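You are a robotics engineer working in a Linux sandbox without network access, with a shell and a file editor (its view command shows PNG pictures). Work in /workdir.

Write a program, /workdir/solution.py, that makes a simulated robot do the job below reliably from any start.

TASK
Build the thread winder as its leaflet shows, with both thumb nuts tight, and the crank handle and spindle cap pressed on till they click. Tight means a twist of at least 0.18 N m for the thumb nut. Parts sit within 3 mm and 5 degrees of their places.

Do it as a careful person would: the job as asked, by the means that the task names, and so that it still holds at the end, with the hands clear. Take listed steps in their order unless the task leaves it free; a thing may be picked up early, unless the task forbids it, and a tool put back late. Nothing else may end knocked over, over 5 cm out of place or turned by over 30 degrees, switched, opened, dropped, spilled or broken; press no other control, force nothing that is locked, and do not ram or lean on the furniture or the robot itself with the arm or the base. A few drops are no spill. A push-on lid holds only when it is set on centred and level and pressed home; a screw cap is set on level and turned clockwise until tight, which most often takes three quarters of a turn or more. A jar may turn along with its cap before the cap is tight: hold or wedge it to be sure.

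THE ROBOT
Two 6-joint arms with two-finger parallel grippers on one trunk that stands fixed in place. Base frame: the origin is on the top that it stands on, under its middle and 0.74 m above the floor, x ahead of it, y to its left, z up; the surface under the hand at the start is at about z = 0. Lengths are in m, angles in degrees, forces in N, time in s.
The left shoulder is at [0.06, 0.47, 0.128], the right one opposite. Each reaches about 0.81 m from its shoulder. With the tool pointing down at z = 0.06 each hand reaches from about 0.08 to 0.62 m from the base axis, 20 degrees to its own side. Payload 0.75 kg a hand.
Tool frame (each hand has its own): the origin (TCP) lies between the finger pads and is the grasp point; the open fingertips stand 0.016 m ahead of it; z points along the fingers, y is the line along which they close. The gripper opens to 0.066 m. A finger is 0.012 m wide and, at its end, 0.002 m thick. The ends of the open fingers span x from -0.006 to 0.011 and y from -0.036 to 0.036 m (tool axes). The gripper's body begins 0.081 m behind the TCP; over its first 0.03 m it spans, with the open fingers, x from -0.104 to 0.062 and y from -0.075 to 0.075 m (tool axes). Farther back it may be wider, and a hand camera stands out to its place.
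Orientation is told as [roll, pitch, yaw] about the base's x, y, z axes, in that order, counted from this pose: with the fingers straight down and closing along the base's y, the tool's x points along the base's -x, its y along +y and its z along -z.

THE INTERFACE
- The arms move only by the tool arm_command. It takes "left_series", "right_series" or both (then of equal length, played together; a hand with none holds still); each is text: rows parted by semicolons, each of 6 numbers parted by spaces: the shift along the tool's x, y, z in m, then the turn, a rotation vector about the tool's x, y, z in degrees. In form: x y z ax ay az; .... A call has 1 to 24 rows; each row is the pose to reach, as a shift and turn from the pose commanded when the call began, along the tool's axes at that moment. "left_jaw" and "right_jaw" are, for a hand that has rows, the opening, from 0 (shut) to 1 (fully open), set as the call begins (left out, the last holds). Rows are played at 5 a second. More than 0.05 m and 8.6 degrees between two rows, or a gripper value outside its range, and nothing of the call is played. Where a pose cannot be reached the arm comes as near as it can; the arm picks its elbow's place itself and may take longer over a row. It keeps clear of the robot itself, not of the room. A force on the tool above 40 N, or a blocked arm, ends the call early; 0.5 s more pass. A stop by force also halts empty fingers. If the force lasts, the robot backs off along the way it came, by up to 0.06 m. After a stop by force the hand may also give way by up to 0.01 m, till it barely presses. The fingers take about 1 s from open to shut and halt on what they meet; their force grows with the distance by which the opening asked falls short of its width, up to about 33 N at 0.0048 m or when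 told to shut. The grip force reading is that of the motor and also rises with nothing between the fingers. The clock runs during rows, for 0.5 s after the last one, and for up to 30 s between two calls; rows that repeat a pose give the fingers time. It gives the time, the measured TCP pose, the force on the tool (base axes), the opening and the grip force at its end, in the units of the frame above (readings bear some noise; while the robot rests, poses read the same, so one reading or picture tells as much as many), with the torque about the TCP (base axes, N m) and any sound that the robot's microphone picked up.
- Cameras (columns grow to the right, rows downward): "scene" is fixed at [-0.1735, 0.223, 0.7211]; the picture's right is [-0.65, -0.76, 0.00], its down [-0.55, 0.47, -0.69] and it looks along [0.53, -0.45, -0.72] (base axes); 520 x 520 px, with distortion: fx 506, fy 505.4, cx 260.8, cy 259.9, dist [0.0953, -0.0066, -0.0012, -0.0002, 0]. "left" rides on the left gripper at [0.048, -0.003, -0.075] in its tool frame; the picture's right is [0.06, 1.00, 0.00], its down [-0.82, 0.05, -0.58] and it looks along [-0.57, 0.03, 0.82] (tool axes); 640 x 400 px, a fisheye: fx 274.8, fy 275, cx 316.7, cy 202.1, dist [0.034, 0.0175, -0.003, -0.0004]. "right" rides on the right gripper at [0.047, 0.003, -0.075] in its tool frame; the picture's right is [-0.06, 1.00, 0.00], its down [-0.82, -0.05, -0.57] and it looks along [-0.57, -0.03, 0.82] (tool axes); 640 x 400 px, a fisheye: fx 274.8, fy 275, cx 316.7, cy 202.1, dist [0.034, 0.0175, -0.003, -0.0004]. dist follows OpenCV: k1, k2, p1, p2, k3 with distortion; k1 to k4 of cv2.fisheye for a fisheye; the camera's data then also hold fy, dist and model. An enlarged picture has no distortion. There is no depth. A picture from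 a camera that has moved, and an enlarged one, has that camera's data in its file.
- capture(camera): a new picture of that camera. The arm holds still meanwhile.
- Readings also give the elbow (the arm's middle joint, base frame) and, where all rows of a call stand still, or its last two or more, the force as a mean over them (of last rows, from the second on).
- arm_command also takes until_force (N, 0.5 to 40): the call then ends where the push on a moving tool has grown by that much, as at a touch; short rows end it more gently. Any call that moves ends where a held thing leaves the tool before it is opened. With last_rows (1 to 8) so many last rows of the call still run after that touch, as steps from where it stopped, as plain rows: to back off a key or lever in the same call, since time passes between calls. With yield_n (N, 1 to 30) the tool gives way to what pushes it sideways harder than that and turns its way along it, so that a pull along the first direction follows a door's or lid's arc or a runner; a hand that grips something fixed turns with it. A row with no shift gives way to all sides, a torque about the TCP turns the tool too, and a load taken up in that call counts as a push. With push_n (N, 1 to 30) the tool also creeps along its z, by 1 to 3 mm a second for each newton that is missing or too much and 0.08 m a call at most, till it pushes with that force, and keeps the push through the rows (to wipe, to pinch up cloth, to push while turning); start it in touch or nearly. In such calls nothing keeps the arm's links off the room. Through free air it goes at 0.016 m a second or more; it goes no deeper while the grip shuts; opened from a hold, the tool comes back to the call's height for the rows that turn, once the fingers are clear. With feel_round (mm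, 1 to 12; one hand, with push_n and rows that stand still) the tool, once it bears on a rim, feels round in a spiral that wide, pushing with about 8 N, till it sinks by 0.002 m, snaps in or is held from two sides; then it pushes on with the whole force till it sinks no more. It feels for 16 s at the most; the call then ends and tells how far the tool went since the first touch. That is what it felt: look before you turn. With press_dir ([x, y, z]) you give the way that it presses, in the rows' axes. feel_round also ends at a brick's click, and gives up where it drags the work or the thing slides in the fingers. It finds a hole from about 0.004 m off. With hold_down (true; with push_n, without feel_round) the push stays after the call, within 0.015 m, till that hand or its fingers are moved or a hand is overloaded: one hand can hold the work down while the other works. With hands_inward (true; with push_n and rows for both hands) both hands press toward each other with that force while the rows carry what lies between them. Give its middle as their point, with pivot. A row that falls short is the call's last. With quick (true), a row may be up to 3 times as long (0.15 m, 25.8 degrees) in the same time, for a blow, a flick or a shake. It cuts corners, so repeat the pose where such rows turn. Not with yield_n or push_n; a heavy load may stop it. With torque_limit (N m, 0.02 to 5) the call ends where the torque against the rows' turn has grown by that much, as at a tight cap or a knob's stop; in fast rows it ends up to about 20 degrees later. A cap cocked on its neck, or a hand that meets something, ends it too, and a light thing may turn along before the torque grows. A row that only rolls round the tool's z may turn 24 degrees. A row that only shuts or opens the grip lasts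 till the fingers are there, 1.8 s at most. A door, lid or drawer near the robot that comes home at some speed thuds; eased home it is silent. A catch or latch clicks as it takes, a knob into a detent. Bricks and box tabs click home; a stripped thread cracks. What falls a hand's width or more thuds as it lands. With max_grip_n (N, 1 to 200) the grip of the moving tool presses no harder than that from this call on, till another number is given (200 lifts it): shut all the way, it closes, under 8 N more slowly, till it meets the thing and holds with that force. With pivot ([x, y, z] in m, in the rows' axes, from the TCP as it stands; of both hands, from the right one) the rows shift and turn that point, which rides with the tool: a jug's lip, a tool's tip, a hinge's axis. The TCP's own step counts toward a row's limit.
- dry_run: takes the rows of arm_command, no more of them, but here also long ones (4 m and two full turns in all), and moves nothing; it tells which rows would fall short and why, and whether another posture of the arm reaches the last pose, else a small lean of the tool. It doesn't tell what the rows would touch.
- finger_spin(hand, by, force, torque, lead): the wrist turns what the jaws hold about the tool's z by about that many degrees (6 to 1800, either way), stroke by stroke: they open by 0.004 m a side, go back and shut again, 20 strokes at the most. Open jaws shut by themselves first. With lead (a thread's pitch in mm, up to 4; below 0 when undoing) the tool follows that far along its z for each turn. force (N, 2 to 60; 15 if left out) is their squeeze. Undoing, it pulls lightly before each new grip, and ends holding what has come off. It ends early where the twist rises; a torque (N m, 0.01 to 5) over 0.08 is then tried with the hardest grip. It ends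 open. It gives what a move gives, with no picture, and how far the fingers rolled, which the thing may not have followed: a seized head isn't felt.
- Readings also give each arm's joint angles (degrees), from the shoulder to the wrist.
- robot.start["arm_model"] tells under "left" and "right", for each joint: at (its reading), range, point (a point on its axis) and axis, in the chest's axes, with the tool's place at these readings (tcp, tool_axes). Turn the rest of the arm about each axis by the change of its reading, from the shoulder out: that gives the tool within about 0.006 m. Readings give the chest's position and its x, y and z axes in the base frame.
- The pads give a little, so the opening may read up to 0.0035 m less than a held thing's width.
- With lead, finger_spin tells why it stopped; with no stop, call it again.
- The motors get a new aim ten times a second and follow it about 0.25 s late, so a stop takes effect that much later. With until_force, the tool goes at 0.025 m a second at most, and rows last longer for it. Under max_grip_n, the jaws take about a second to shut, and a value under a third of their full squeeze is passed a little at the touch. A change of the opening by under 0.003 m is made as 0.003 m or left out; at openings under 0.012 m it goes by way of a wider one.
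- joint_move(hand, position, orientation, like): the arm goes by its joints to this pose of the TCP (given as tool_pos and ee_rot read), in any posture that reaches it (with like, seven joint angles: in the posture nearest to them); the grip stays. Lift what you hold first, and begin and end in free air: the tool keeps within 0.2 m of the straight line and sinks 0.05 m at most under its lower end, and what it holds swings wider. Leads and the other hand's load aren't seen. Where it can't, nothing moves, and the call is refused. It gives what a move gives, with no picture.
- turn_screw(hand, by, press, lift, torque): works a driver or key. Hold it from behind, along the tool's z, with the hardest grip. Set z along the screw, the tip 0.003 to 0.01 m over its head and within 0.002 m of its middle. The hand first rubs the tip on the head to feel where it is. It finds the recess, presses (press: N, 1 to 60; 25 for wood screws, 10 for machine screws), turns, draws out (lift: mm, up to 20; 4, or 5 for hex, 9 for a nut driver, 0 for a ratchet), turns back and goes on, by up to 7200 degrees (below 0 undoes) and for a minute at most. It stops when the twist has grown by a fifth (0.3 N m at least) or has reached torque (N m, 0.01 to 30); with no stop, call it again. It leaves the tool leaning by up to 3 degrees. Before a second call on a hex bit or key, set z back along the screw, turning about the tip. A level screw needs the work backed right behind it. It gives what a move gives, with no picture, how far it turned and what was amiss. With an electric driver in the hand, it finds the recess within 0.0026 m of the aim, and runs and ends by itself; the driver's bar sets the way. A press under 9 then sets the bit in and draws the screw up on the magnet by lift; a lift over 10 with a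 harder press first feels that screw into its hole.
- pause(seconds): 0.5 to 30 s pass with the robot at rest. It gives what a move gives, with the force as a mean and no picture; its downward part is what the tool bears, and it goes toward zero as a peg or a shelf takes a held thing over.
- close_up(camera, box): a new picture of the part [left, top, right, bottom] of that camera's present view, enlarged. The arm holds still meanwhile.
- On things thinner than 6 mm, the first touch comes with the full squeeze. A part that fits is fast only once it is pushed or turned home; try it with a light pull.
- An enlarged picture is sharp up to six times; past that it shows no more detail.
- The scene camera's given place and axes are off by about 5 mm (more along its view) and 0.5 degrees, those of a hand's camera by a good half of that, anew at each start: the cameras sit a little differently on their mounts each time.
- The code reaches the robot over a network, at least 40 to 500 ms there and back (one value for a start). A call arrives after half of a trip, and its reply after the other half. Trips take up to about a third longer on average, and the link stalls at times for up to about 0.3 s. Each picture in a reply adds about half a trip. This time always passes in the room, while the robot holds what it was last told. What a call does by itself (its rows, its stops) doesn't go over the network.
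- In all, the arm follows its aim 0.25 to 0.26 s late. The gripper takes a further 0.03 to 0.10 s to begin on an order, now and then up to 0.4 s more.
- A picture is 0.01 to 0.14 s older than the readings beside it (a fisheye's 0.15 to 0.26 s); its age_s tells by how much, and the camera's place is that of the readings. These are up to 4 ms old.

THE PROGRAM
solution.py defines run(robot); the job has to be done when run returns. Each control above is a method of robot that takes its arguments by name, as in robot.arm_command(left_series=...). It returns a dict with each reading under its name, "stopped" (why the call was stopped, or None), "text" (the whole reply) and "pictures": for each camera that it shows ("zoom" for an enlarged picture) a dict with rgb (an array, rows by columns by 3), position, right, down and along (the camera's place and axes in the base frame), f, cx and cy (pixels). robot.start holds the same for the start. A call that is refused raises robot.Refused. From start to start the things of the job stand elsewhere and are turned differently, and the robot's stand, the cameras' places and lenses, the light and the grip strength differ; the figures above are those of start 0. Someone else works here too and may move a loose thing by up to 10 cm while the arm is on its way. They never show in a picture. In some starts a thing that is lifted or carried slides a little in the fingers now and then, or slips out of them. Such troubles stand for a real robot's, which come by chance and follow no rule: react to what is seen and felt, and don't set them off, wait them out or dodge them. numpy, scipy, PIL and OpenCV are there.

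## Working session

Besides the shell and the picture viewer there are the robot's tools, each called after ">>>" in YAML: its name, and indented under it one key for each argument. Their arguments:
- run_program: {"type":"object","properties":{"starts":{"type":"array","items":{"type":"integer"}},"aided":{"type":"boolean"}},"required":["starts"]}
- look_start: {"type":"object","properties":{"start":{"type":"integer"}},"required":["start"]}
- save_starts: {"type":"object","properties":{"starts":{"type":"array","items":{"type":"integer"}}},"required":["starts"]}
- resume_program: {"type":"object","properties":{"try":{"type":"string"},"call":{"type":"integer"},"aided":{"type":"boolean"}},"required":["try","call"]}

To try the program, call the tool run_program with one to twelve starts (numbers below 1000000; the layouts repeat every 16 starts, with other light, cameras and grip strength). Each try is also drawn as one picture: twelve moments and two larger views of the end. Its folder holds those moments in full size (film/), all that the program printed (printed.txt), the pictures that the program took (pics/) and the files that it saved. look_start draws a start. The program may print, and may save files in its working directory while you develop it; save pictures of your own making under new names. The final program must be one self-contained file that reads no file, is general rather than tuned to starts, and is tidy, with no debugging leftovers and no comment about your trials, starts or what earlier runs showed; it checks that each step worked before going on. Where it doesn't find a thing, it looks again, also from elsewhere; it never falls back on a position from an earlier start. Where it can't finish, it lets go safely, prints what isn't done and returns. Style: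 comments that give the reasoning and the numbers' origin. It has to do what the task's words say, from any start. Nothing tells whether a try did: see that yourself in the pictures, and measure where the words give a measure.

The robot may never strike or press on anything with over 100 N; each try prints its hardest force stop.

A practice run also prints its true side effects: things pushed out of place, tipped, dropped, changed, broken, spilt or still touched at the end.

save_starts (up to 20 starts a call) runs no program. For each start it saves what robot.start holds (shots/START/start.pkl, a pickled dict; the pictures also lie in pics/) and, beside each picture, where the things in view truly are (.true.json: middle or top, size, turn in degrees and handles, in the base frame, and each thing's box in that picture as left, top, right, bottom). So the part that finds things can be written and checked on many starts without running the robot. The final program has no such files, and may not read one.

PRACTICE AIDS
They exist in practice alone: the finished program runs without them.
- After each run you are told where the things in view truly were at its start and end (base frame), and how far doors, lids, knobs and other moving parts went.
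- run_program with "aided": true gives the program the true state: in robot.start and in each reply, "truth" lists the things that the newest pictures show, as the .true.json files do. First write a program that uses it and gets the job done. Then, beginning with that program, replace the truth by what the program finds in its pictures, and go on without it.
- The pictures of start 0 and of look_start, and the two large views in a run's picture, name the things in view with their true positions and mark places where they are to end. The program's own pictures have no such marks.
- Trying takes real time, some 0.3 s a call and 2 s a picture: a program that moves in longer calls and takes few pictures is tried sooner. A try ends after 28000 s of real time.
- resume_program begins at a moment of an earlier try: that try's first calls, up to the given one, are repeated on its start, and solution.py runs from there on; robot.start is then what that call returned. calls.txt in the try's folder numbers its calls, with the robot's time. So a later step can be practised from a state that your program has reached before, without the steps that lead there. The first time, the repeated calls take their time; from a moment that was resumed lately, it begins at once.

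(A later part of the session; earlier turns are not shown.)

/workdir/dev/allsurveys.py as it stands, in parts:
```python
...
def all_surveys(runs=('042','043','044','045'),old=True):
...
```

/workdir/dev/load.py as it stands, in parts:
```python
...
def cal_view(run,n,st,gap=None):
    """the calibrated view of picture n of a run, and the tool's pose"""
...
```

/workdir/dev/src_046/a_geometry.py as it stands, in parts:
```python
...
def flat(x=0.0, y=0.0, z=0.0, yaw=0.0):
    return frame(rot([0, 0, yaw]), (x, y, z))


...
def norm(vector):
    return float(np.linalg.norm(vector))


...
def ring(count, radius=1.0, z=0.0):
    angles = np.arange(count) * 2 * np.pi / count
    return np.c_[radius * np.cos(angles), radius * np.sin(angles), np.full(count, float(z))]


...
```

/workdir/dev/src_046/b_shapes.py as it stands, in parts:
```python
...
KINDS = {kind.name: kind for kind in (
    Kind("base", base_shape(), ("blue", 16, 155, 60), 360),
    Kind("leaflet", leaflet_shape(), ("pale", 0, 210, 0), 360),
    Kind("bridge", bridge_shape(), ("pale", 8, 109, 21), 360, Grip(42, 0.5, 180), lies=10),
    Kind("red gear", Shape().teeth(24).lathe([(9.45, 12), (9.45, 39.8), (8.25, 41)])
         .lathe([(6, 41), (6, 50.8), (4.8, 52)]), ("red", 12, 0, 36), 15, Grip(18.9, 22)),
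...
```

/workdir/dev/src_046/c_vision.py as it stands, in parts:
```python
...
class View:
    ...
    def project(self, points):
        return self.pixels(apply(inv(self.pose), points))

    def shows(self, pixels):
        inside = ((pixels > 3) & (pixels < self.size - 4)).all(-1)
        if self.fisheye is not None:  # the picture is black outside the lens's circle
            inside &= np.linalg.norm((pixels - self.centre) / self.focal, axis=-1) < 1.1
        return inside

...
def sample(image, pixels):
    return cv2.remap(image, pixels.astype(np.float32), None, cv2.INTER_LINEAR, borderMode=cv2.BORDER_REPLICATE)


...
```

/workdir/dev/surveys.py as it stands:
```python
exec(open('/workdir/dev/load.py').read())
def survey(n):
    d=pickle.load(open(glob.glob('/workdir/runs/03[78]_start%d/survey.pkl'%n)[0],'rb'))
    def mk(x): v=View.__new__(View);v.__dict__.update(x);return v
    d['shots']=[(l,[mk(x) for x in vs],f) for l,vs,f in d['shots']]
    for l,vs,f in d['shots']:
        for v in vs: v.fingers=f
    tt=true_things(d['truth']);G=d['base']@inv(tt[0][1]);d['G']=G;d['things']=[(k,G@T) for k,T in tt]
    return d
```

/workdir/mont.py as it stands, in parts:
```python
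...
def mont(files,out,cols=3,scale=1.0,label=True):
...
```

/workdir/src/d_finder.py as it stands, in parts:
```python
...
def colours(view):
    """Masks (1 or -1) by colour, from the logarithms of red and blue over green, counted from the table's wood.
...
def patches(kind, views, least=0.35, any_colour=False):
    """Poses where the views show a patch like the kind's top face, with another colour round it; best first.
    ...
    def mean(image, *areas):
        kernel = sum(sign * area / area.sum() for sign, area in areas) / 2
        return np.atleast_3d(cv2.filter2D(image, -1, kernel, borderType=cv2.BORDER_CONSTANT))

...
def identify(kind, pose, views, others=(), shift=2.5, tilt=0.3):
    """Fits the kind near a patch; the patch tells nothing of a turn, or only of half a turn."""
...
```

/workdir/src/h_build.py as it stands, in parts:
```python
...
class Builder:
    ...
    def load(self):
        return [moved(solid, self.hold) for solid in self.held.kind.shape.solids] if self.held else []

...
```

```bash
cd /workdir; cat dev/load.py; ls runs/048_start130/pics | head -40; cat mont.py; cat src/c_vision.py
```

```text
# dev helper: executes the source parts into the caller's namespace
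import glob,pickle,sys,time,json
sys.path.insert(0,'/workdir')
for _f in sorted(glob.glob('/workdir/src/[a-z]_*.py')): exec(compile(open(_f).read(),_f,'exec'))
from mont import mont
def log(*a): print(*a)
def snap(*a): pass
np.set_printoptions(suppress=True,linewidth=200,precision=2)
def draw(view,items,scale=1):
    img=cv2.resize(view.rgb,None,fx=scale,fy=scale,interpolation=cv2.INTER_CUBIC)
    for it in items:
        P,uv,n=outline(view,it[0],it[1],it[2] if len(it)>2 else ())
        if len(P)==0: continue
        d,c=nearest_edges(view,uv,n,2)
        for u,dd,cc in zip(uv,d,c):
            cv2.circle(img,tuple(int(v) for v in ((u+0.5)*scale-0.5)*16),12,(0,255,0) if abs(dd)<0.8 and cc>0.25 else (255,0,255),-1,cv2.LINE_AA,4)
    return img
NAMES={'winder base':'base','large red gear':'red gear','white gear':'white gear','green spindle gear':'green gear','bridge plate':'bridge','spacer sleeve':'sleeve','empty yellow core':'core','thread guide':'thread guide','tension disc':'tension disc','teal thread spool':'spool','thumb nut':'thumb nut','crank handle':'crank','spindle cap':'cap'}
def true_things(truth):
    out=[]
    for t in truth:
        if t['name'] not in NAMES: continue
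        k=NAMES[t['name']];T=flat(t['centre'][0]*1000,t['centre'][1]*1000,t['foot_top_z'][0]*1000,t['yaw']*DEG)
        if k=='crank': T=T@flat(18.6)
        out.append((k,T))
    return out
def vec(T): return untwist(T)*[1,1,1,1/DEG,1/DEG,1/DEG]
def scatter(x,y,c=None,title='',size=(520,400),rad=2):
    x,y=np.asarray(x,float),np.asarray(y,float);c=np.zeros(len(x)) if c is None else np.asarray(c,float)
    W,H=size;img=np.full((H,W,3),255,np.uint8)
    def ticks(a,b):
        s=10**np.floor(np.log10((b-a+1e-9)/4));s*=[k for k in (1,2,5,10) if (b-a)/(s*k)<9][0];return np.arange(np.ceil(a/s)*s,b+1e-9,s)
    X=lambda v:int(45+(v-x.min())/(np.ptp(x)+1e-9)*(W-60));Y=lambda v:int(H-25-(v-y.min())/(np.ptp(y)+1e-9)*(H-50))
    for t in ticks(x.min(),x.max()): cv2.line(img,(X(t),20),(X(t),H-20),(225,225,225));cv2.putText(img,'%g'%round(t,4),(X(t)-10,H-6),0,0.38,(0,0,0))
    for t in ticks(y.min(),y.max()): cv2.line(img,(40,Y(t)),(W,Y(t)),(225,225,225));cv2.putText(img,'%g'%round(t,4),(2,Y(t)+4),0,0.38,(0,0,0))
    col=cv2.applyColorMap(np.uint8(255*(c-c.min())/(np.ptp(c)+1e-9))[:,None],cv2.COLORMAP_JET)[:,0,::-1]
    for a,b,k in zip(x,y,col): cv2.circle(img,(X(a),Y(b)),rad,tuple(int(v) for v in k),-1,cv2.LINE_AA)
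    cv2.putText(img,title+' (blue %.3g..red %.3g)'%(c.min(),c.max()),(45,13),0,0.42,(0,0,0));return img
def cal_view(run,n,st,gap=None):
    """the calibrated view of picture n of a run, and the tool's pose"""
    f=glob.glob(f'{run}/pics/{n:03d}_*.png')[0];j=json.load(open(f[:-4]+'.json'));j['rgb']=cv2.imread(f)[...,::-1].copy();v=View(j)
    K=Kinematics(st['start'],'right');p0=st['start']['pictures']['right'];c=st['cal']
    h=Hand.__new__(Hand);h.kinematics=K;h.clicks=0;h.take(st['start']);m0=inv(K.forward(h.read)[0])@View(p0).pose
    w=glob.glob(f'{run}/pics/*_right.json')
    if j.get('model')!='fisheye':
        # an enlarged picture looks the same way as the camera
        pass
    T=v.pose@inv(m0);dx,dy,_=apply(T,(0,0,-200))-K.points[0];b=np.arctan2(dy,dx)
    q=K.solve(T,np.array([b,0.5,1.1,0,1.6,wrap(b-yaw_of(T@frame(DOWN)))]));tool=K.forward(q+c['offsets'])[0];v.pose=tool@c['mount']
    if gap is not None: v.fingers=[moved(s,tool) for s in finger_shape(gap).solids]
    return v,tool
def pictures_of(run):
    """call number -> (kind, picture number), matched from the end"""
    calls=[(int(l.split()[0]),l.split()[-1]) for l in open(run+'/calls.txt') if l.split()[-1] in('capture','close_up')]
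    files=sorted(int(f.split('/')[-1].split('_')[0]) for f in glob.glob(run+'/pics/*.png') if f.endswith(('_zoom.png','_right.png')))
    return {c:(k,n) for (c,k),n in zip(calls[::-1],files[::-1])}
000_left.json
000_left.png
000_right.json
000_right.png
000_scene.json
000_scene.png
004_zoom.json
004_zoom.png
009_right.json
009_right.png
014_right.json
014_right.png
019_right.json
019_right.png
024_right.json
024_right.png
028_right.json
028_right.png
033_right.json
033_right.png
037_zoom.json
037_zoom.png
040_zoom.json
040_zoom.png
044_zoom.json
044_zoom.png
048_zoom.json
048_zoom.png
051_zoom.json
051_zoom.png
055_zoom.json
055_zoom.png
059_zoom.json
059_zoom.png
063_zoom.json
063_zoom.png
067_zoom.json
067_zoom.png
073_zoom.json
073_zoom.png
import sys
from PIL import Image, ImageDraw
def mont(files,out,cols=3,scale=1.0,label=True):
    ims=[Image.open(f).convert('RGB') if isinstance(f,str) else Image.fromarray(f) for f in files]
    ims=[i.resize((int(i.width*scale),int(i.height*scale)),Image.LANCZOS) for i in ims]
    w=max(i.width for i in ims);h=max(i.height for i in ims)
    rows=(len(ims)+cols-1)//cols
    W=Image.new('RGB',(w*cols,h*rows))
    for k,i in enumerate(ims):
        if label and isinstance(files[k],str): ImageDraw.Draw(i).text((3,3),files[k].split('/')[-1],fill=(255,0,255))
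        W.paste(i,(w*(k%cols),h*(k//cols)))
    W.save(out)
if __name__=='__main__':
    mont(sys.argv[4:],sys.argv[1],int(sys.argv[2]),float(sys.argv[3]))
# ---------------------------------------------------------------- fitting shapes to pictures

class View:
    """A picture (the fisheye's own or an enlarged, undistorted part) and the pose of its camera."""

    def __init__(self, picture):
        self.rgb = picture["rgb"]
        self.fisheye = picture["dist"] if picture.get("model") == "fisheye" else None
        self.focal = np.array([picture["f"], picture.get("fy", picture["f"])])
        # Laid over an enlarged picture, the fisheye's own lies 0.37 pixels up and to the left.
        self.centre = np.array([picture["cx"], picture["cy"]]) - (0 if self.fisheye is None else 0.37)
        self.size = np.array(self.rgb.shape[1::-1])
        axes = nearest_rotation(np.c_[picture["right"], picture["down"], picture["along"]])
        self.pose = frame(axes, 1000 * np.array(picture["position"]))
        self.fingers, self.cache = [], {}  # the solids of the fingers as they stood

    def pixels(self, points):
        """Where points in the camera's frame show."""
        if self.fisheye is None:
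            return points[..., :2] / np.maximum(points[..., 2:], 1) * self.focal + self.centre
        radius = np.hypot(points[..., 0], points[..., 1]) + 1e-9
        angle = np.arctan2(radius, points[..., 2])
        bent = angle * np.polyval([*self.fisheye[::-1], 1], angle * angle)
        return points[..., :2] * (bent / radius)[..., None] * self.focal + self.centre

    def project(self, points):
        return self.pixels(apply(inv(self.pose), points))

    def shows(self, pixels):
        inside = ((pixels > 3) & (pixels < self.size - 4)).all(-1)
        if self.fisheye is not None:  # the picture is black outside the lens's circle
            inside &= np.linalg.norm((pixels - self.centre) / self.focal, axis=-1) < 1.1
        return inside

    def smooth(self, sigma):
        """The square root evens out the contrast of dark and bright edges."""
        if sigma not in self.cache:
            self.cache[sigma] = cv2.GaussianBlur(22 * np.sqrt(self.rgb.astype(np.float32) + 12), (0, 0), sigma)
        return self.cache[sigma]

    def grain(self, sigma):
        """Direction (as a doubled angle) and presence of edges, spread over sigma pixels."""
        if ("grain", sigma) not in self.cache:
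            image = self.smooth(0.8 if sigma < 2 else 1.2)
            gx, gy = cv2.Sobel(image, -1, 1, 0, scale=1 / 8), cv2.Sobel(image, -1, 0, 1, scale=1 / 8)
            xx, yy, xy = [np.einsum("ijk,ijk->ij", a, b) for a, b in ((gx, gx), (gy, gy), (gx, gy))]
            field = np.dstack([xx - yy, 2 * xy, xx + yy]) / (xx + yy + 30)[..., None]
            self.cache["grain", sigma] = cv2.GaussianBlur(field, (0, 0), sigma) * sigma ** 0.7
        return self.cache["grain", sigma]


def sample(image, pixels):
    return cv2.remap(image, pixels.astype(np.float32), None, cv2.INTER_LINEAR, borderMode=cv2.BORDER_REPLICATE)


def outline(view, shape, pose, others):
    """The shape's visible edge points, with their pixels and their normals in the picture."""
    back, seen = inv(pose), inv(view.pose) @ pose
    points, tangents = shape.edges(apply(back, view.pose[:3, 3]), [moved(s, back) for s in (*others, *view.fingers)])
    ahead = apply(seen, points)
    pixels = view.pixels(ahead)
    along = unit(view.pixels(apply(seen, points + 0.1 * tangents)) - pixels)
    keep = view.shows(pixels) & (ahead[:, 2] > 5)
    return points[keep], pixels[keep], np.c_[along[keep, 1], -along[keep, 0]]


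def sensitivity(view, pose, points, normals):
    """How far each edge point moves across its edge for a small twist of the shape."""
    seen = inv(view.pose) @ pose
    pixels = view.pixels(apply(seen, points))
    steps = [0.01 * axis for axis in np.eye(3)] + [1e-4 * np.cross(axis, points) for axis in np.eye(3)]
    shifts = [((view.pixels(apply(seen, points + step)) - pixels) * normals).sum(1) for step in steps]
    return np.transpose(shifts) / np.repeat([0.01, 1e-4], 3)


def nearest_edges(view, pixels, normals, reach):
    """Offset and clearness (0 to 1) of the best edge within reach of each point, along its normal."""
    offsets = np.arange(-reach - 1, reach + 1.01, 0.5)
    probes = pixels[:, None] + offsets[:, None] * normals[:, None]
    along = np.c_[-normals[:, 1], normals[:, 0]][:, None]
    profile = sum(sample(view.smooth(0.7), probes + k * along) for k in (-1.2, 0, 1.2)) / 3
    slope = np.linalg.norm(profile[:, 2:] - profile[:, :-2], axis=-1)
    before, here, after = slope[:, :-2], slope[:, 1:-1], slope[:, 2:]
    clear = np.where((here >= before) & (here > after) & (here > 2), here / (here + 8), 0)
    best = np.arange(len(pixels)), (clear * np.exp(-2 * (offsets[2:-2] / reach) ** 2)).argmax(1)
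    bend = np.minimum(before[best] - 2 * here[best] + after[best], -1e-6)
    return np.where(clear[best] > 0, offsets[2:-2][best[1]] + (before[best] - after[best]) / bend / 4, 0), clear[best]


class Fit:
    """A pose, the share of the expected edges that was found there, and how well they fix it."""

    def __init__(self, pose, share=0.0, information=np.zeros((6, 6)), count=0):
        self.pose, self.share, self.information, self.count = pose, share, information, count


def spread(shift, tilt=0.0, yaw=0.0, height=None):
    """Standard deviations for a pose, from mm and degrees."""
    return np.maximum([shift, shift, shift if height is None else height, tilt * DEG, tilt * DEG, yaw * DEG], 1e-5)


def refine(shape, pose, views, doubt, others=(), prior=None, reaches=(6, 4, 2.5, 2)):
    """Robust least squares of the distances to the nearest edges, with the prior pose as a soft tie."""
    prior = pose if prior is None else prior
    for reach in reaches:
        rows = []
        for view in views:
            points, pixels, normals = outline(view, shape, pose, others)
            if len(points):
                rows.append(np.c_[sensitivity(view, pose, points, normals),
                                  np.transpose(nearest_edges(view, pixels, normals, reach))])
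        if not rows:
            return Fit(pose)
        rows = np.concatenate(rows)
        moves, offsets, clear = rows[:, :6], rows[:, 6], rows[:, 7]
        pull, step = untwist(inv(prior) @ pose) / doubt ** 2, np.zeros(6)
        for _ in range(5):
            weights = clear / (1 + (4 * (offsets - moves @ step) / reach) ** 2) / (reach / 2) ** 2
            information = moves.T @ (moves * weights[:, None])
            step = np.linalg.solve(information + np.diag(doubt ** -2), moves.T @ (weights * offsets) - pull)
        pose = pose @ twist(step)
    return Fit(pose, np.mean((abs(offsets - moves @ step) < 0.8) & (clear > 0.25)), information, len(rows))


def search(shape, pose, views, doubt, others=(), seed=0):
    """A random search, from blurred to sharp, for the pose whose edges lie best on the pictures'."""
    random = np.random.default_rng(seed)
    seen, speed = [], np.full(6, 1e-9)
    for view in views:
        points, _, normals = outline(view, shape, pose, others)
        some = random.permutation(len(points))[:200]
        if len(some) > 8:
            n = normals[some]
            seen.append((view, points[some], np.c_[n[:, 0] ** 2 - n[:, 1] ** 2, 2 * n.prod(1), np.full(len(n), 0.3)]))
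            speed = np.maximum(speed, np.sqrt((sensitivity(view, pose, points[some], n) ** 2).mean(0)))
    if not seen:
        return pose
    trials = np.r_[np.zeros((1, 6)), random.normal(size=(1200, 6)) * doubt]
    for blur in [b for b in (12, 6, 3) if b < norm(speed * doubt) / 3] + [1.5]:
        for narrowing in (0.8, 0.4):
            turns, scores = Rotation.from_rotvec(trials[:, 3:]).as_matrix(), 0
            for view, points, wanted in seen:
                there = inv(view.pose) @ pose
                ahead = points @ (there[:3, :3] @ turns).transpose(0, 2, 1) + apply(there, trials[:, :3])[:, None]
                scores = scores + np.einsum("ijk,jk->i", sample(view.grain(blur), view.pixels(ahead)), wanted)
            best = trials[np.argsort(-scores * np.exp(-0.02 * ((trials / doubt) ** 2).sum(1)))[:30]]
            step = np.minimum(blur * narrowing / speed, 0.4 * doubt)
            trials = np.r_[best, np.repeat(best, 12, 0) + random.normal(size=(360, 6)) * step]
    return pose @ twist(best[0])


def locate(shape, pose, views, doubt, others=(), enough=0.7, tries=2):
    """The best fit near the pose; further searches only while too few of the edges match."""
    best = Fit(pose)
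    for seed in range(tries):
        fit = refine(shape, search(shape, pose, views, doubt, others, seed), views, doubt, others, pose)
        best = max(best, fit, key=lambda f: f.share)
        if best.share >= enough:
            break
    return best
```

```bash
cd /workdir; p=runs/048_start130/pics; python3 mont.py /tmp/a.png 3 0.7 $p/037_zoom.png $p/040_zoom.png $p/044_zoom.png $p/048_zoom.png $p/051_zoom.png $p/055_zoom.png $p/059_zoom.png $p/063_zoom.png $p/067_zoom.png; cat dev/allsurveys.py; python3 -c "
from PIL import Image; print(Image.open('/tmp/a.png').size)"
```

```text
exec(open('/workdir/dev/surveys.py').read())
def all_surveys(runs=('042','043','044','045'),old=True):
    for n in range(48,64) if old else ():
        d=survey(n);vs=[v for l,V,f in d['shots'] for v in V if v.fisheye is None]
        for v in vs: v.cache={}
        yield n,vs,d['base'],d['things']
    for run in sorted(sum([glob.glob('/workdir/runs/%s_*'%r) for r in runs],[])):
        st=pickle.load(open(run+'/state0.pkl','rb'));P=pictures_of(run)
        vs=[cal_view(run,n,st,66)[0] for c,(k,n) in sorted(P.items()) if 28<c<=st['n'] and k=='close_up']
        T=[(k,p) for k,p,f in st['things']];n=int(run.split('start')[1])
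        if n==99: T.append(('white gear',flat(328.5,4.5,0,-59*DEG)))
        yield n,vs,T[0][1],T
(1344, 1344)
```

View /tmp/a.png

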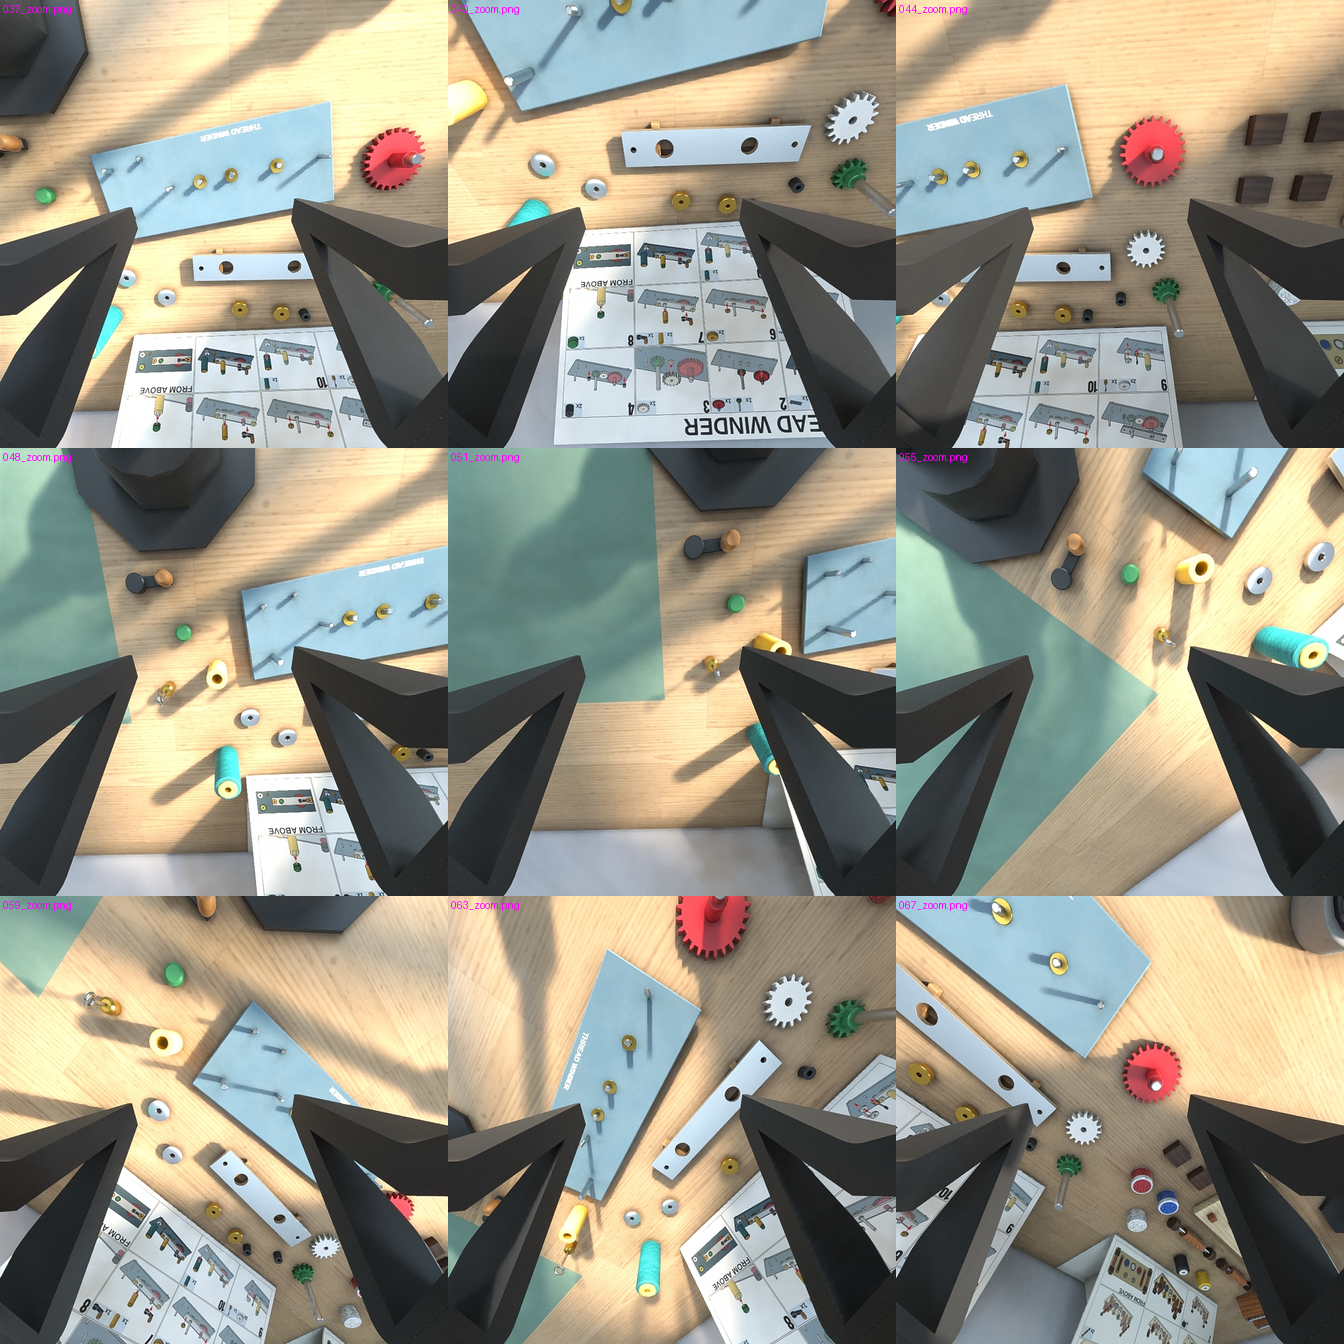

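```bash
cd /workdir; cat > /tmp/t1.py <<'E'
exec(open('/workdir/dev/load.py').read())
run='runs/048_start130'
st=pickle.load(open(run+'/state0.pkl','rb'))
vs=[cal_view(run,n,st,66)[0] for n in (37,40,44,48,51,55,59,63,67)]
ims=[]
for v in vs:
    pts=ring(8,10,62)+(316,-421,0)
    px=v.project(pts)
    if v.shows(px).all():
        print(sample(v.rgb.astype(np.float32),px[None])[0].round().tolist())
        print(' tint',sample(colours(v)['any'],px[None])[0].mean(0), 'yellow',sample(colours(v)['yellow'],px[None])[0])
        px2=v.project(ring(8,20,62)+(316,-421,0)); print('  rim',sample(v.rgb.astype(np.float32),px2[None])[0].round().tolist())
        c=px.mean(0).astype(int);a=v.rgb[max(c[1]-60,0):c[1]+60,max(c[0]-60,0):c[0]+60];m=colours(v)['yellow'][max(c[1]-60,0):c[1]+60,max(c[0]-60,0):c[0]+60]
        ims+= [a,np.uint8(np.dstack([m]*3)*127+128)]
mont(ims,'/tmp/a.png',4,2.5)
for ac in (False,True):
    print([(round(s,2),p[:2,3].tolist()) for s,p in patches(KINDS['core'],vs,0.2,ac)][:30])
f=identify(KINDS['core'],flat(316,-421),vs);print(f.share,f.count)
E
python3 /tmp/t1.py
```

```text
[[62.0, 62.0, 63.0], [62.0, 63.0, 64.0], [61.0, 62.0, 63.0], [84.0, 83.0, 84.0], [84.0, 84.0, 83.0], [81.0, 81.0, 81.0], [78.0, 80.0, 81.0], [58.0, 59.0, 61.0]]
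 tint [-0.11  0.21 -0.44] yellow [-1. -1. -1. -1. -1. -1. -1. -1.]
  rim [[61.0, 63.0, 63.0], [63.0, 64.0, 64.0], [64.0, 64.0, 65.0], [87.0, 85.0, 85.0], [254.0, 251.0, 191.0], [255.0, 254.0, 199.0], [77.0, 78.0, 79.0], [59.0, 60.0, 61.0]]
[[242.0, 227.0, 131.0], [254.0, 254.0, 216.0], [246.0, 231.0, 178.0], [255.0, 255.0, 252.0], [255.0, 255.0, 254.0], [255.0, 255.0, 211.0], [255.0, 254.0, 198.0], [171.0, 115.0, 8.0]]
 tint [-0.05 -0.16  0.04] yellow [ 1.   -1.   -1.   -1.   -1.   -1.   -0.93  1.  ]
  rim [[184.0, 154.0, 117.0], [206.0, 171.0, 132.0], [250.0, 217.0, 161.0], [254.0, 218.0, 154.0], [246.0, 210.0, 140.0], [236.0, 193.0, 145.0], [149.0, 133.0, 113.0], [240.0, 214.0, 155.0]]
[[71.0, 69.0, 67.0], [255.0, 255.0, 203.0], [151.0, 120.0, 87.0], [149.0, 119.0, 89.0], [159.0, 126.0, 89.0], [255.0, 255.0, 197.0], [246.0, 241.0, 181.0], [71.0, 68.0, 66.0]]
 tint [-0.03 -0.01 -0.08] yellow [-1.   -1.   -1.   -1.   -1.   -0.84 -0.35 -1.  ]
  rim [[36.0, 38.0, 37.0], [67.0, 67.0, 67.0], [75.0, 73.0, 60.0], [94.0, 76.0, 55.0], [152.0, 125.0, 97.0], [255.0, 255.0, 196.0], [199.0, 163.0, 76.0], [40.0, 42.0, 41.0]]
[[255.0, 255.0, 218.0], [255.0, 254.0, 225.0], [194.0, 160.0, 122.0], [192.0, 154.0, 116.0], [247.0, 222.0, 176.0], [253.0, 253.0, 216.0], [91.0, 63.0, 5.0], [163.0, 107.0, 20.0]]
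 tint [ 0.04 -0.23 -0.02] yellow [-1. -1. -1. -1. -1. -1.  1.  1.]
  rim [[251.0, 233.0, 175.0], [180.0, 154.0, 124.0], [167.0, 139.0, 108.0], [167.0, 136.0, 104.0], [254.0, 229.0, 169.0], [255.0, 255.0, 150.0], [235.0, 182.0, 75.0], [255.0, 234.0, 173.0]]
[[214.0, 187.0, 103.0], [254.0, 253.0, 209.0], [255.0, 255.0, 250.0], [253.0, 253.0, 253.0], [255.0, 255.0, 238.0], [255.0, 255.0, 197.0], [253.0, 253.0, 207.0], [249.0, 213.0, 84.0]]
 tint [-0.06 -0.06  0.08] yellow [ 1. -1. -1. -1. -1. -1. -1.  1.]
  rim [[253.0, 227.0, 172.0], [254.0, 214.0, 160.0], [255.0, 211.0, 147.0], [254.0, 204.0, 138.0], [253.0, 216.0, 157.0], [253.0, 221.0, 164.0], [236.0, 201.0, 159.0], [155.0, 137.0, 113.0]]
[[255.0, 255.0, 182.0], [254.0, 254.0, 210.0], [255.0, 255.0, 237.0], [254.0, 255.0, 236.0], [251.0, 242.0, 195.0], [255.0, 255.0, 189.0], [255.0, 242.0, 150.0], [250.0, 230.0, 100.0]]
 tint [-0.08 -0.11  0.14] yellow [ 1.   -1.   -1.   -1.   -1.    0.94  1.    1.  ]
  rim [[183.0, 152.0, 112.0], [208.0, 169.0, 102.0], [255.0, 255.0, 233.0], [255.0, 221.0, 163.0], [247.0, 205.0, 156.0], [248.0, 208.0, 157.0], [252.0, 216.0, 163.0], [231.0, 188.0, 89.0]]
[(np.float64(0.42), [442.0, -144.0]), (np.float64(0.39), [432.0, -200.0]), (np.float64(0.29), [314.0, -430.0]), (np.float64(0.28), [488.0, -418.0]), (np.float64(0.24), [436.0, -112.0]), (np.float64(0.23), [324.0, -418.0]), (np.float64(0.21), [258.0, -238.0]), (np.float64(0.2), [90.0, -432.0])]
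[(np.float64(0.81), [354.0, 174.0]), (np.float64(0.8), [354.0, 110.0]), (np.float64(0.62), [406.0, 12.0]), (np.float64(0.55), [368.0, 208.0]), (np.float64(0.54), [440.0, -144.0]), (np.float64(0.48), [416.0, 172.0]), (np.float64(0.46), [434.0, -380.0]), (np.float64(0.46), [432.0, -200.0]), (np.float64(0.43), [232.0, 156.0]), (np.float64(0.43), [378.0, -382.0]), (np.float64(0.43), [456.0, -418.0]), (np.float64(0.42), [286.0, 150.0]), (np.float64(0.41), [258.0, -238.0]), (np.float64(0.41), [210.0, -512.0]), (np.float64(0.4), [338.0, 148.0]), (np.float64(0.39), [88.0, -28.0]), (np.float64(0.36), [418.0, -44.0]), (np.float64(0.36), [232.0, 116.0]), (np.float64(0.35), [284.0, 104.0]), (np.float64(0.35), [284.0, 94.0]), (np.float64(0.34), [408.0, -300.0]), (np.float64(0.34), [630.0, -708.0]), (np.float64(0.34), [238.0, -14.0]), (np.float64(0.33), [232.0, 100.0]), (np.float64(0.33), [410.0, -332.0]), (np.float64(0.32), [262.0, -478.0]), (np.float64(0.32), [246.0, -136.0]), (np.float64(0.32), [262.0, -468.0]), (np.float64(0.31), [626.0, -328.0]), (np.float64(0.3), [286.0, 172.0])]
0.5565714285714286 875
```

View /tmp/a.png

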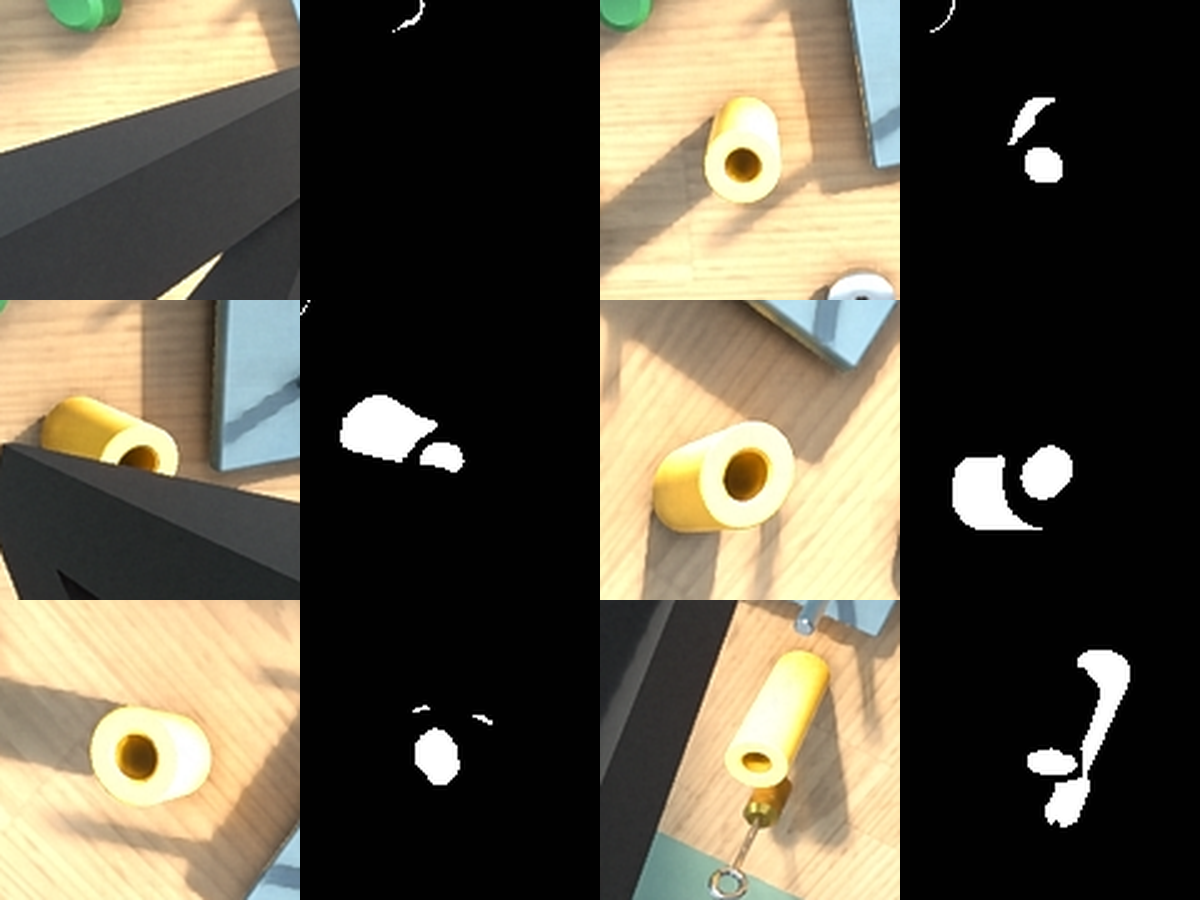

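```bash
cd /workdir; cat > /tmp/t2.py <<'E'
import sys
exec(open('/workdir/dev/allsurveys.py').read())
half=int(sys.argv[1])
runs=(('042','043','044','048'),('045','046','047'))[half]
out=[]
for n,vs,base,T in all_surveys(runs,old=False):
    vs=vs[:5]
    if n==130: T=[t for t in T if t[0]!='core']+[('core',flat(316,-421))]
    for v in vs:
        c=colours(v);s=c['yellow']>0
        for name,th in (('b246',246),('b252',252)):
            c[name]=np.float32(2*(s|(cv2.GaussianBlur(v.rgb,(0,0),0.7)[...,:2].min(2)>th))-1)
    blown=np.mean([(v.rgb[...,:2].min(2)>246).mean() for v in vs])
    row=[]
    for k in ('spool','core','thumb nut','thread guide'):
        kind=KINDS[k];p0=kind.patch
        for var in ('yellow','b246','b252'):
            kind.patch=(var,)+p0[1:]
            P=patches(kind,vs,0.15)
            sc=[max([s for s,p in P if norm((p-t)[:2,3])<7],default=0) for kk,t in T if kk==k]
            s=min(sc,default=-1)
            rank=sum(1 for q,p in P if q>s and all(norm((p-t)[:2,3])>7 for kk,t in T if kk==k))
            row.append((s,rank))
        kind.patch=p0
    print(n,'%.3f'%blown,' | '.join(' '.join('%.2f/%d'%r for r in row[i:i+3]) for i in range(0,12,3)),flush=True)
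E
python3 /tmp/t2.py 0 > /tmp/o0.txt 2>&1 & python3 /tmp/t2.py 1 > /tmp/o1.txt 2>&1; wait; cat /tmp/o0.txt /tmp/o1.txt | sort -k2 -r | head -30; wc -l /tmp/o?.txt
```

```text
82 0.089 0.99/0 0.98/0 0.98/0 | 0.78/1 0.78/1 0.78/1 | 0.92/0 0.92/0 0.92/0 | 0.88/0 0.88/0 0.88/0
118 0.086 0.99/0 0.95/0 0.96/0 | 0.73/1 0.73/1 0.73/1 | 0.95/0 0.95/0 0.95/0 | 0.83/0 0.84/0 0.84/0
82 0.079 0.98/0 0.97/0 0.97/0 | 0.78/1 0.78/1 0.78/1 | 0.94/0 0.94/0 0.94/0 | 0.93/0 0.93/0 0.93/0
117 0.078 0.98/0 0.98/0 0.98/0 | 0.83/0 0.83/0 0.83/0 | 0.93/0 0.93/0 0.93/0 | 0.81/0 0.86/0 0.84/0
104 0.069 0.99/0 0.99/0 0.99/0 | 0.65/1 0.65/1 0.65/1 | 0.95/0 0.95/0 0.95/0 | 0.85/0 0.88/0 0.87/0
128 0.063 0.98/0 0.98/0 0.98/0 | 0.83/0 0.83/0 0.83/0 | 0.95/0 0.95/0 0.95/0 | 0.77/0 0.80/0 0.78/0
73 0.055 0.99/0 0.99/0 0.99/0 | 0.69/1 0.69/1 0.69/1 | 0.95/0 0.95/0 0.95/0 | 0.82/0 0.82/0 0.82/0
101 0.051 0.98/0 0.98/0 0.98/0 | 0.84/0 0.84/0 0.84/0 | 0.94/0 0.94/0 0.94/0 | 0.81/0 0.83/0 0.82/0
108 0.049 1.00/0 1.00/0 1.00/0 | 0.80/1 0.80/1 0.80/1 | 0.95/0 0.95/0 0.95/0 | 0.79/0 0.79/0 0.79/0
130 0.046 0.00/16 0.00/52 0.00/44 | 0.31/3 0.74/1 0.68/1 | 0.96/0 0.96/0 0.96/0 | 0.83/0 0.84/0 0.83/0
69 0.044 0.98/0 0.98/0 0.98/0 | 0.84/0 0.84/0 0.84/0 | 0.97/0 0.97/0 0.97/0 | 0.89/0 0.89/0 0.89/0
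84 0.041 0.98/0 0.98/0 0.98/0 | 0.78/0 0.78/0 0.78/0 | 0.95/0 0.95/0 0.95/0 | 0.73/0 0.74/0 0.73/0
78 0.039 0.98/0 0.98/0 0.98/0 | 0.82/1 0.82/1 0.82/1 | 0.94/0 0.94/0 0.94/0 | 0.73/0 0.75/0 0.74/0
129 0.035 1.00/0 1.00/0 1.00/0 | 0.73/1 0.73/1 0.73/1 | 0.92/0 0.92/0 0.92/0 | 0.69/0 0.72/0 0.71/0
112 0.029 0.98/0 0.98/0 0.98/0 | 0.82/1 0.82/1 0.82/1 | 0.94/0 0.94/0 0.94/0 | 0.74/0 0.77/0 0.76/0
72 0.025 0.99/0 0.99/0 0.99/0 | 0.66/1 0.66/1 0.66/1 | 0.96/0 0.96/0 0.96/0 | 0.88/0 0.88/0 0.88/0
126 0.019 0.99/0 0.99/0 0.99/0 | 0.84/0 0.84/0 0.84/0 | 0.95/0 0.95/0 0.95/0 | 0.85/0 0.85/0 0.85/0
103 0.015 0.99/0 0.99/0 0.99/0 | 0.73/1 0.73/1 0.73/1 | 0.95/0 0.95/0 0.95/0 | 0.78/0 0.79/0 0.78/0
94 0.014 0.98/0 0.98/0 0.98/0 | 0.83/0 0.83/0 0.83/0 | 0.95/0 0.95/0 0.95/0 | 0.73/0 0.75/0 0.73/0
79 0.011 0.99/0 0.99/0 0.99/0 | 0.85/0 0.85/0 0.85/0 | 0.96/0 0.96/0 0.96/0 | 0.82/0 0.82/0 0.82/0
127 0.011 0.99/0 0.99/0 0.99/0 | 0.83/0 0.83/0 0.83/0 | 0.96/0 0.96/0 0.96/0 | 0.89/0 0.89/0 0.89/0
106 0.011 0.99/0 0.99/0 0.99/0 | 0.77/1 0.77/1 0.77/1 | 0.93/0 0.93/0 0.93/0 | 0.77/0 0.79/0 0.77/0
131 0.010 0.99/0 0.99/0 0.99/0 | 0.76/2 0.76/2 0.76/2 | 0.95/0 0.95/0 0.95/0 | 0.85/0 0.85/0 0.85/0
115 0.009 1.00/0 1.00/0 1.00/0 | 0.76/1 0.76/1 0.76/1 | 0.95/0 0.95/0 0.95/0 | 0.72/0 0.73/0 0.72/0
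91 0.009 0.94/0 0.97/0 0.96/0 | 0.84/0 0.82/0 0.82/0 | 0.96/0 0.96/0 0.96/0 | 0.66/0 0.67/0 0.66/0
99 0.008 1.00/0 1.00/0 1.00/0 | 0.75/1 0.75/1 0.75/1 | 0.95/0 0.95/0 0.95/0 | 0.74/0 0.76/0 0.75/0
99 0.008 1.00/0 1.00/0 1.00/0 | 0.75/1 0.75/1 0.75/1 | 0.94/0 0.94/0 0.94/0 | 0.74/0 0.76/0 0.75/0
99 0.008 1.00/0 1.00/0 1.00/0 | 0.74/1 0.74/1 0.74/1 | 0.96/0 0.96/0 0.96/0 | 0.76/0 0.78/0 0.77/0
90 0.008 0.99/0 0.99/0 0.99/0 | 0.79/1 0.79/1 0.79/1 | 0.94/0 0.94/0 0.94/0 | 0.83/0 0.83/0 0.83/0
109 0.007 0.99/0 0.99/0 0.99/0 | 0.79/0 0.79/0 0.79/0 | 0.93/0 0.93/0 0.93/0 | 0.67/0 0.68/0 0.67/0
  36 /tmp/o0.txt
  36 /tmp/o1.txt
  12 /tmp/o2.txt
  84 total
```

```bash
cd /workdir; ls runs/048_start122/fits | tail -8; ls runs/048_start122/film; f=runs/048_start122; python3 mont.py /tmp/a.png 2 1 $f/fits/036* $f/fits/038* $f/fits/037* $f/film/10*; tail -5 $f/printed.txt; grep -n "base" $f/log.txt | head -8 | cut -c1-200
```

```text
043_2_base.png
043_3_base.png
043_4_base.png
043_5_base.png
043_6_base.png
043_7_base.png
043_8_base.png
044_0_bridge.png
00_0s.png
01_30s.png
02_78s.png
03_104s.png
04_135s.png
05_170s.png
06_249s.png
07_315s.png
08_389s.png
09_503s.png
10_662s.png
11_804s.png
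  File "solution.py", line 1713, in mount
    raise Trouble(f"the {name} could not be mounted")
<run_path>.Trouble: the bridge could not be mounted

bridge [  8.7  93.1 -33.1] yaw -2; thumb nut [ 75.9 198.6 -40.6] yaw 0; thumb nut [-60.4 193.4 -40.6] yaw 0; core [201.7   9.7 -43.8] yaw 0; crank [ 331.3 -106.6  -58.8] yaw -40; cap [ 254.9  -41.2 -107.3] yaw 0; tension disc [ 13.5 194.  -16. ] yaw 0; tension disc [ 13.5 194.  -25. ] yaw 0; thread guide [ 57.5 132.3 -16. ] yaw -38; spool [184.7  72.1 -16. ] yaw 0
2:  base [0.81 0.3  0.81]
19:    fit base 1 share 0.73 n 2807 moved [ 0.49 -0.49 -0.46  0.13  0.12  0.03] sd [0.11 0.09 0.23 0.09 0.08 0.06]
20:    snap 1 base
60:    fit base 1 share 0.82 n 444 moved [ 0.62  0.12  0.19  0.41 -0.1   0.04] sd [0.23 0.15 0.56 0.23 0.22 0.19]
61:    snap 4 base
80:    fit base 1 share 0.81 n 436 moved [-0.32 -0.28 -0.04 -0.08  0.18 -0.1 ] sd [0.25 0.14 0.58 0.23 0.24 0.19]
81:    snap 6 base
103:    fit base 1 share 0.82 n 527 moved [ 0.08  1.11  0.77  0.07 -0.27 -0.05] sd [0.23 0.23 0.34 0.17 0.16 0.17]
```

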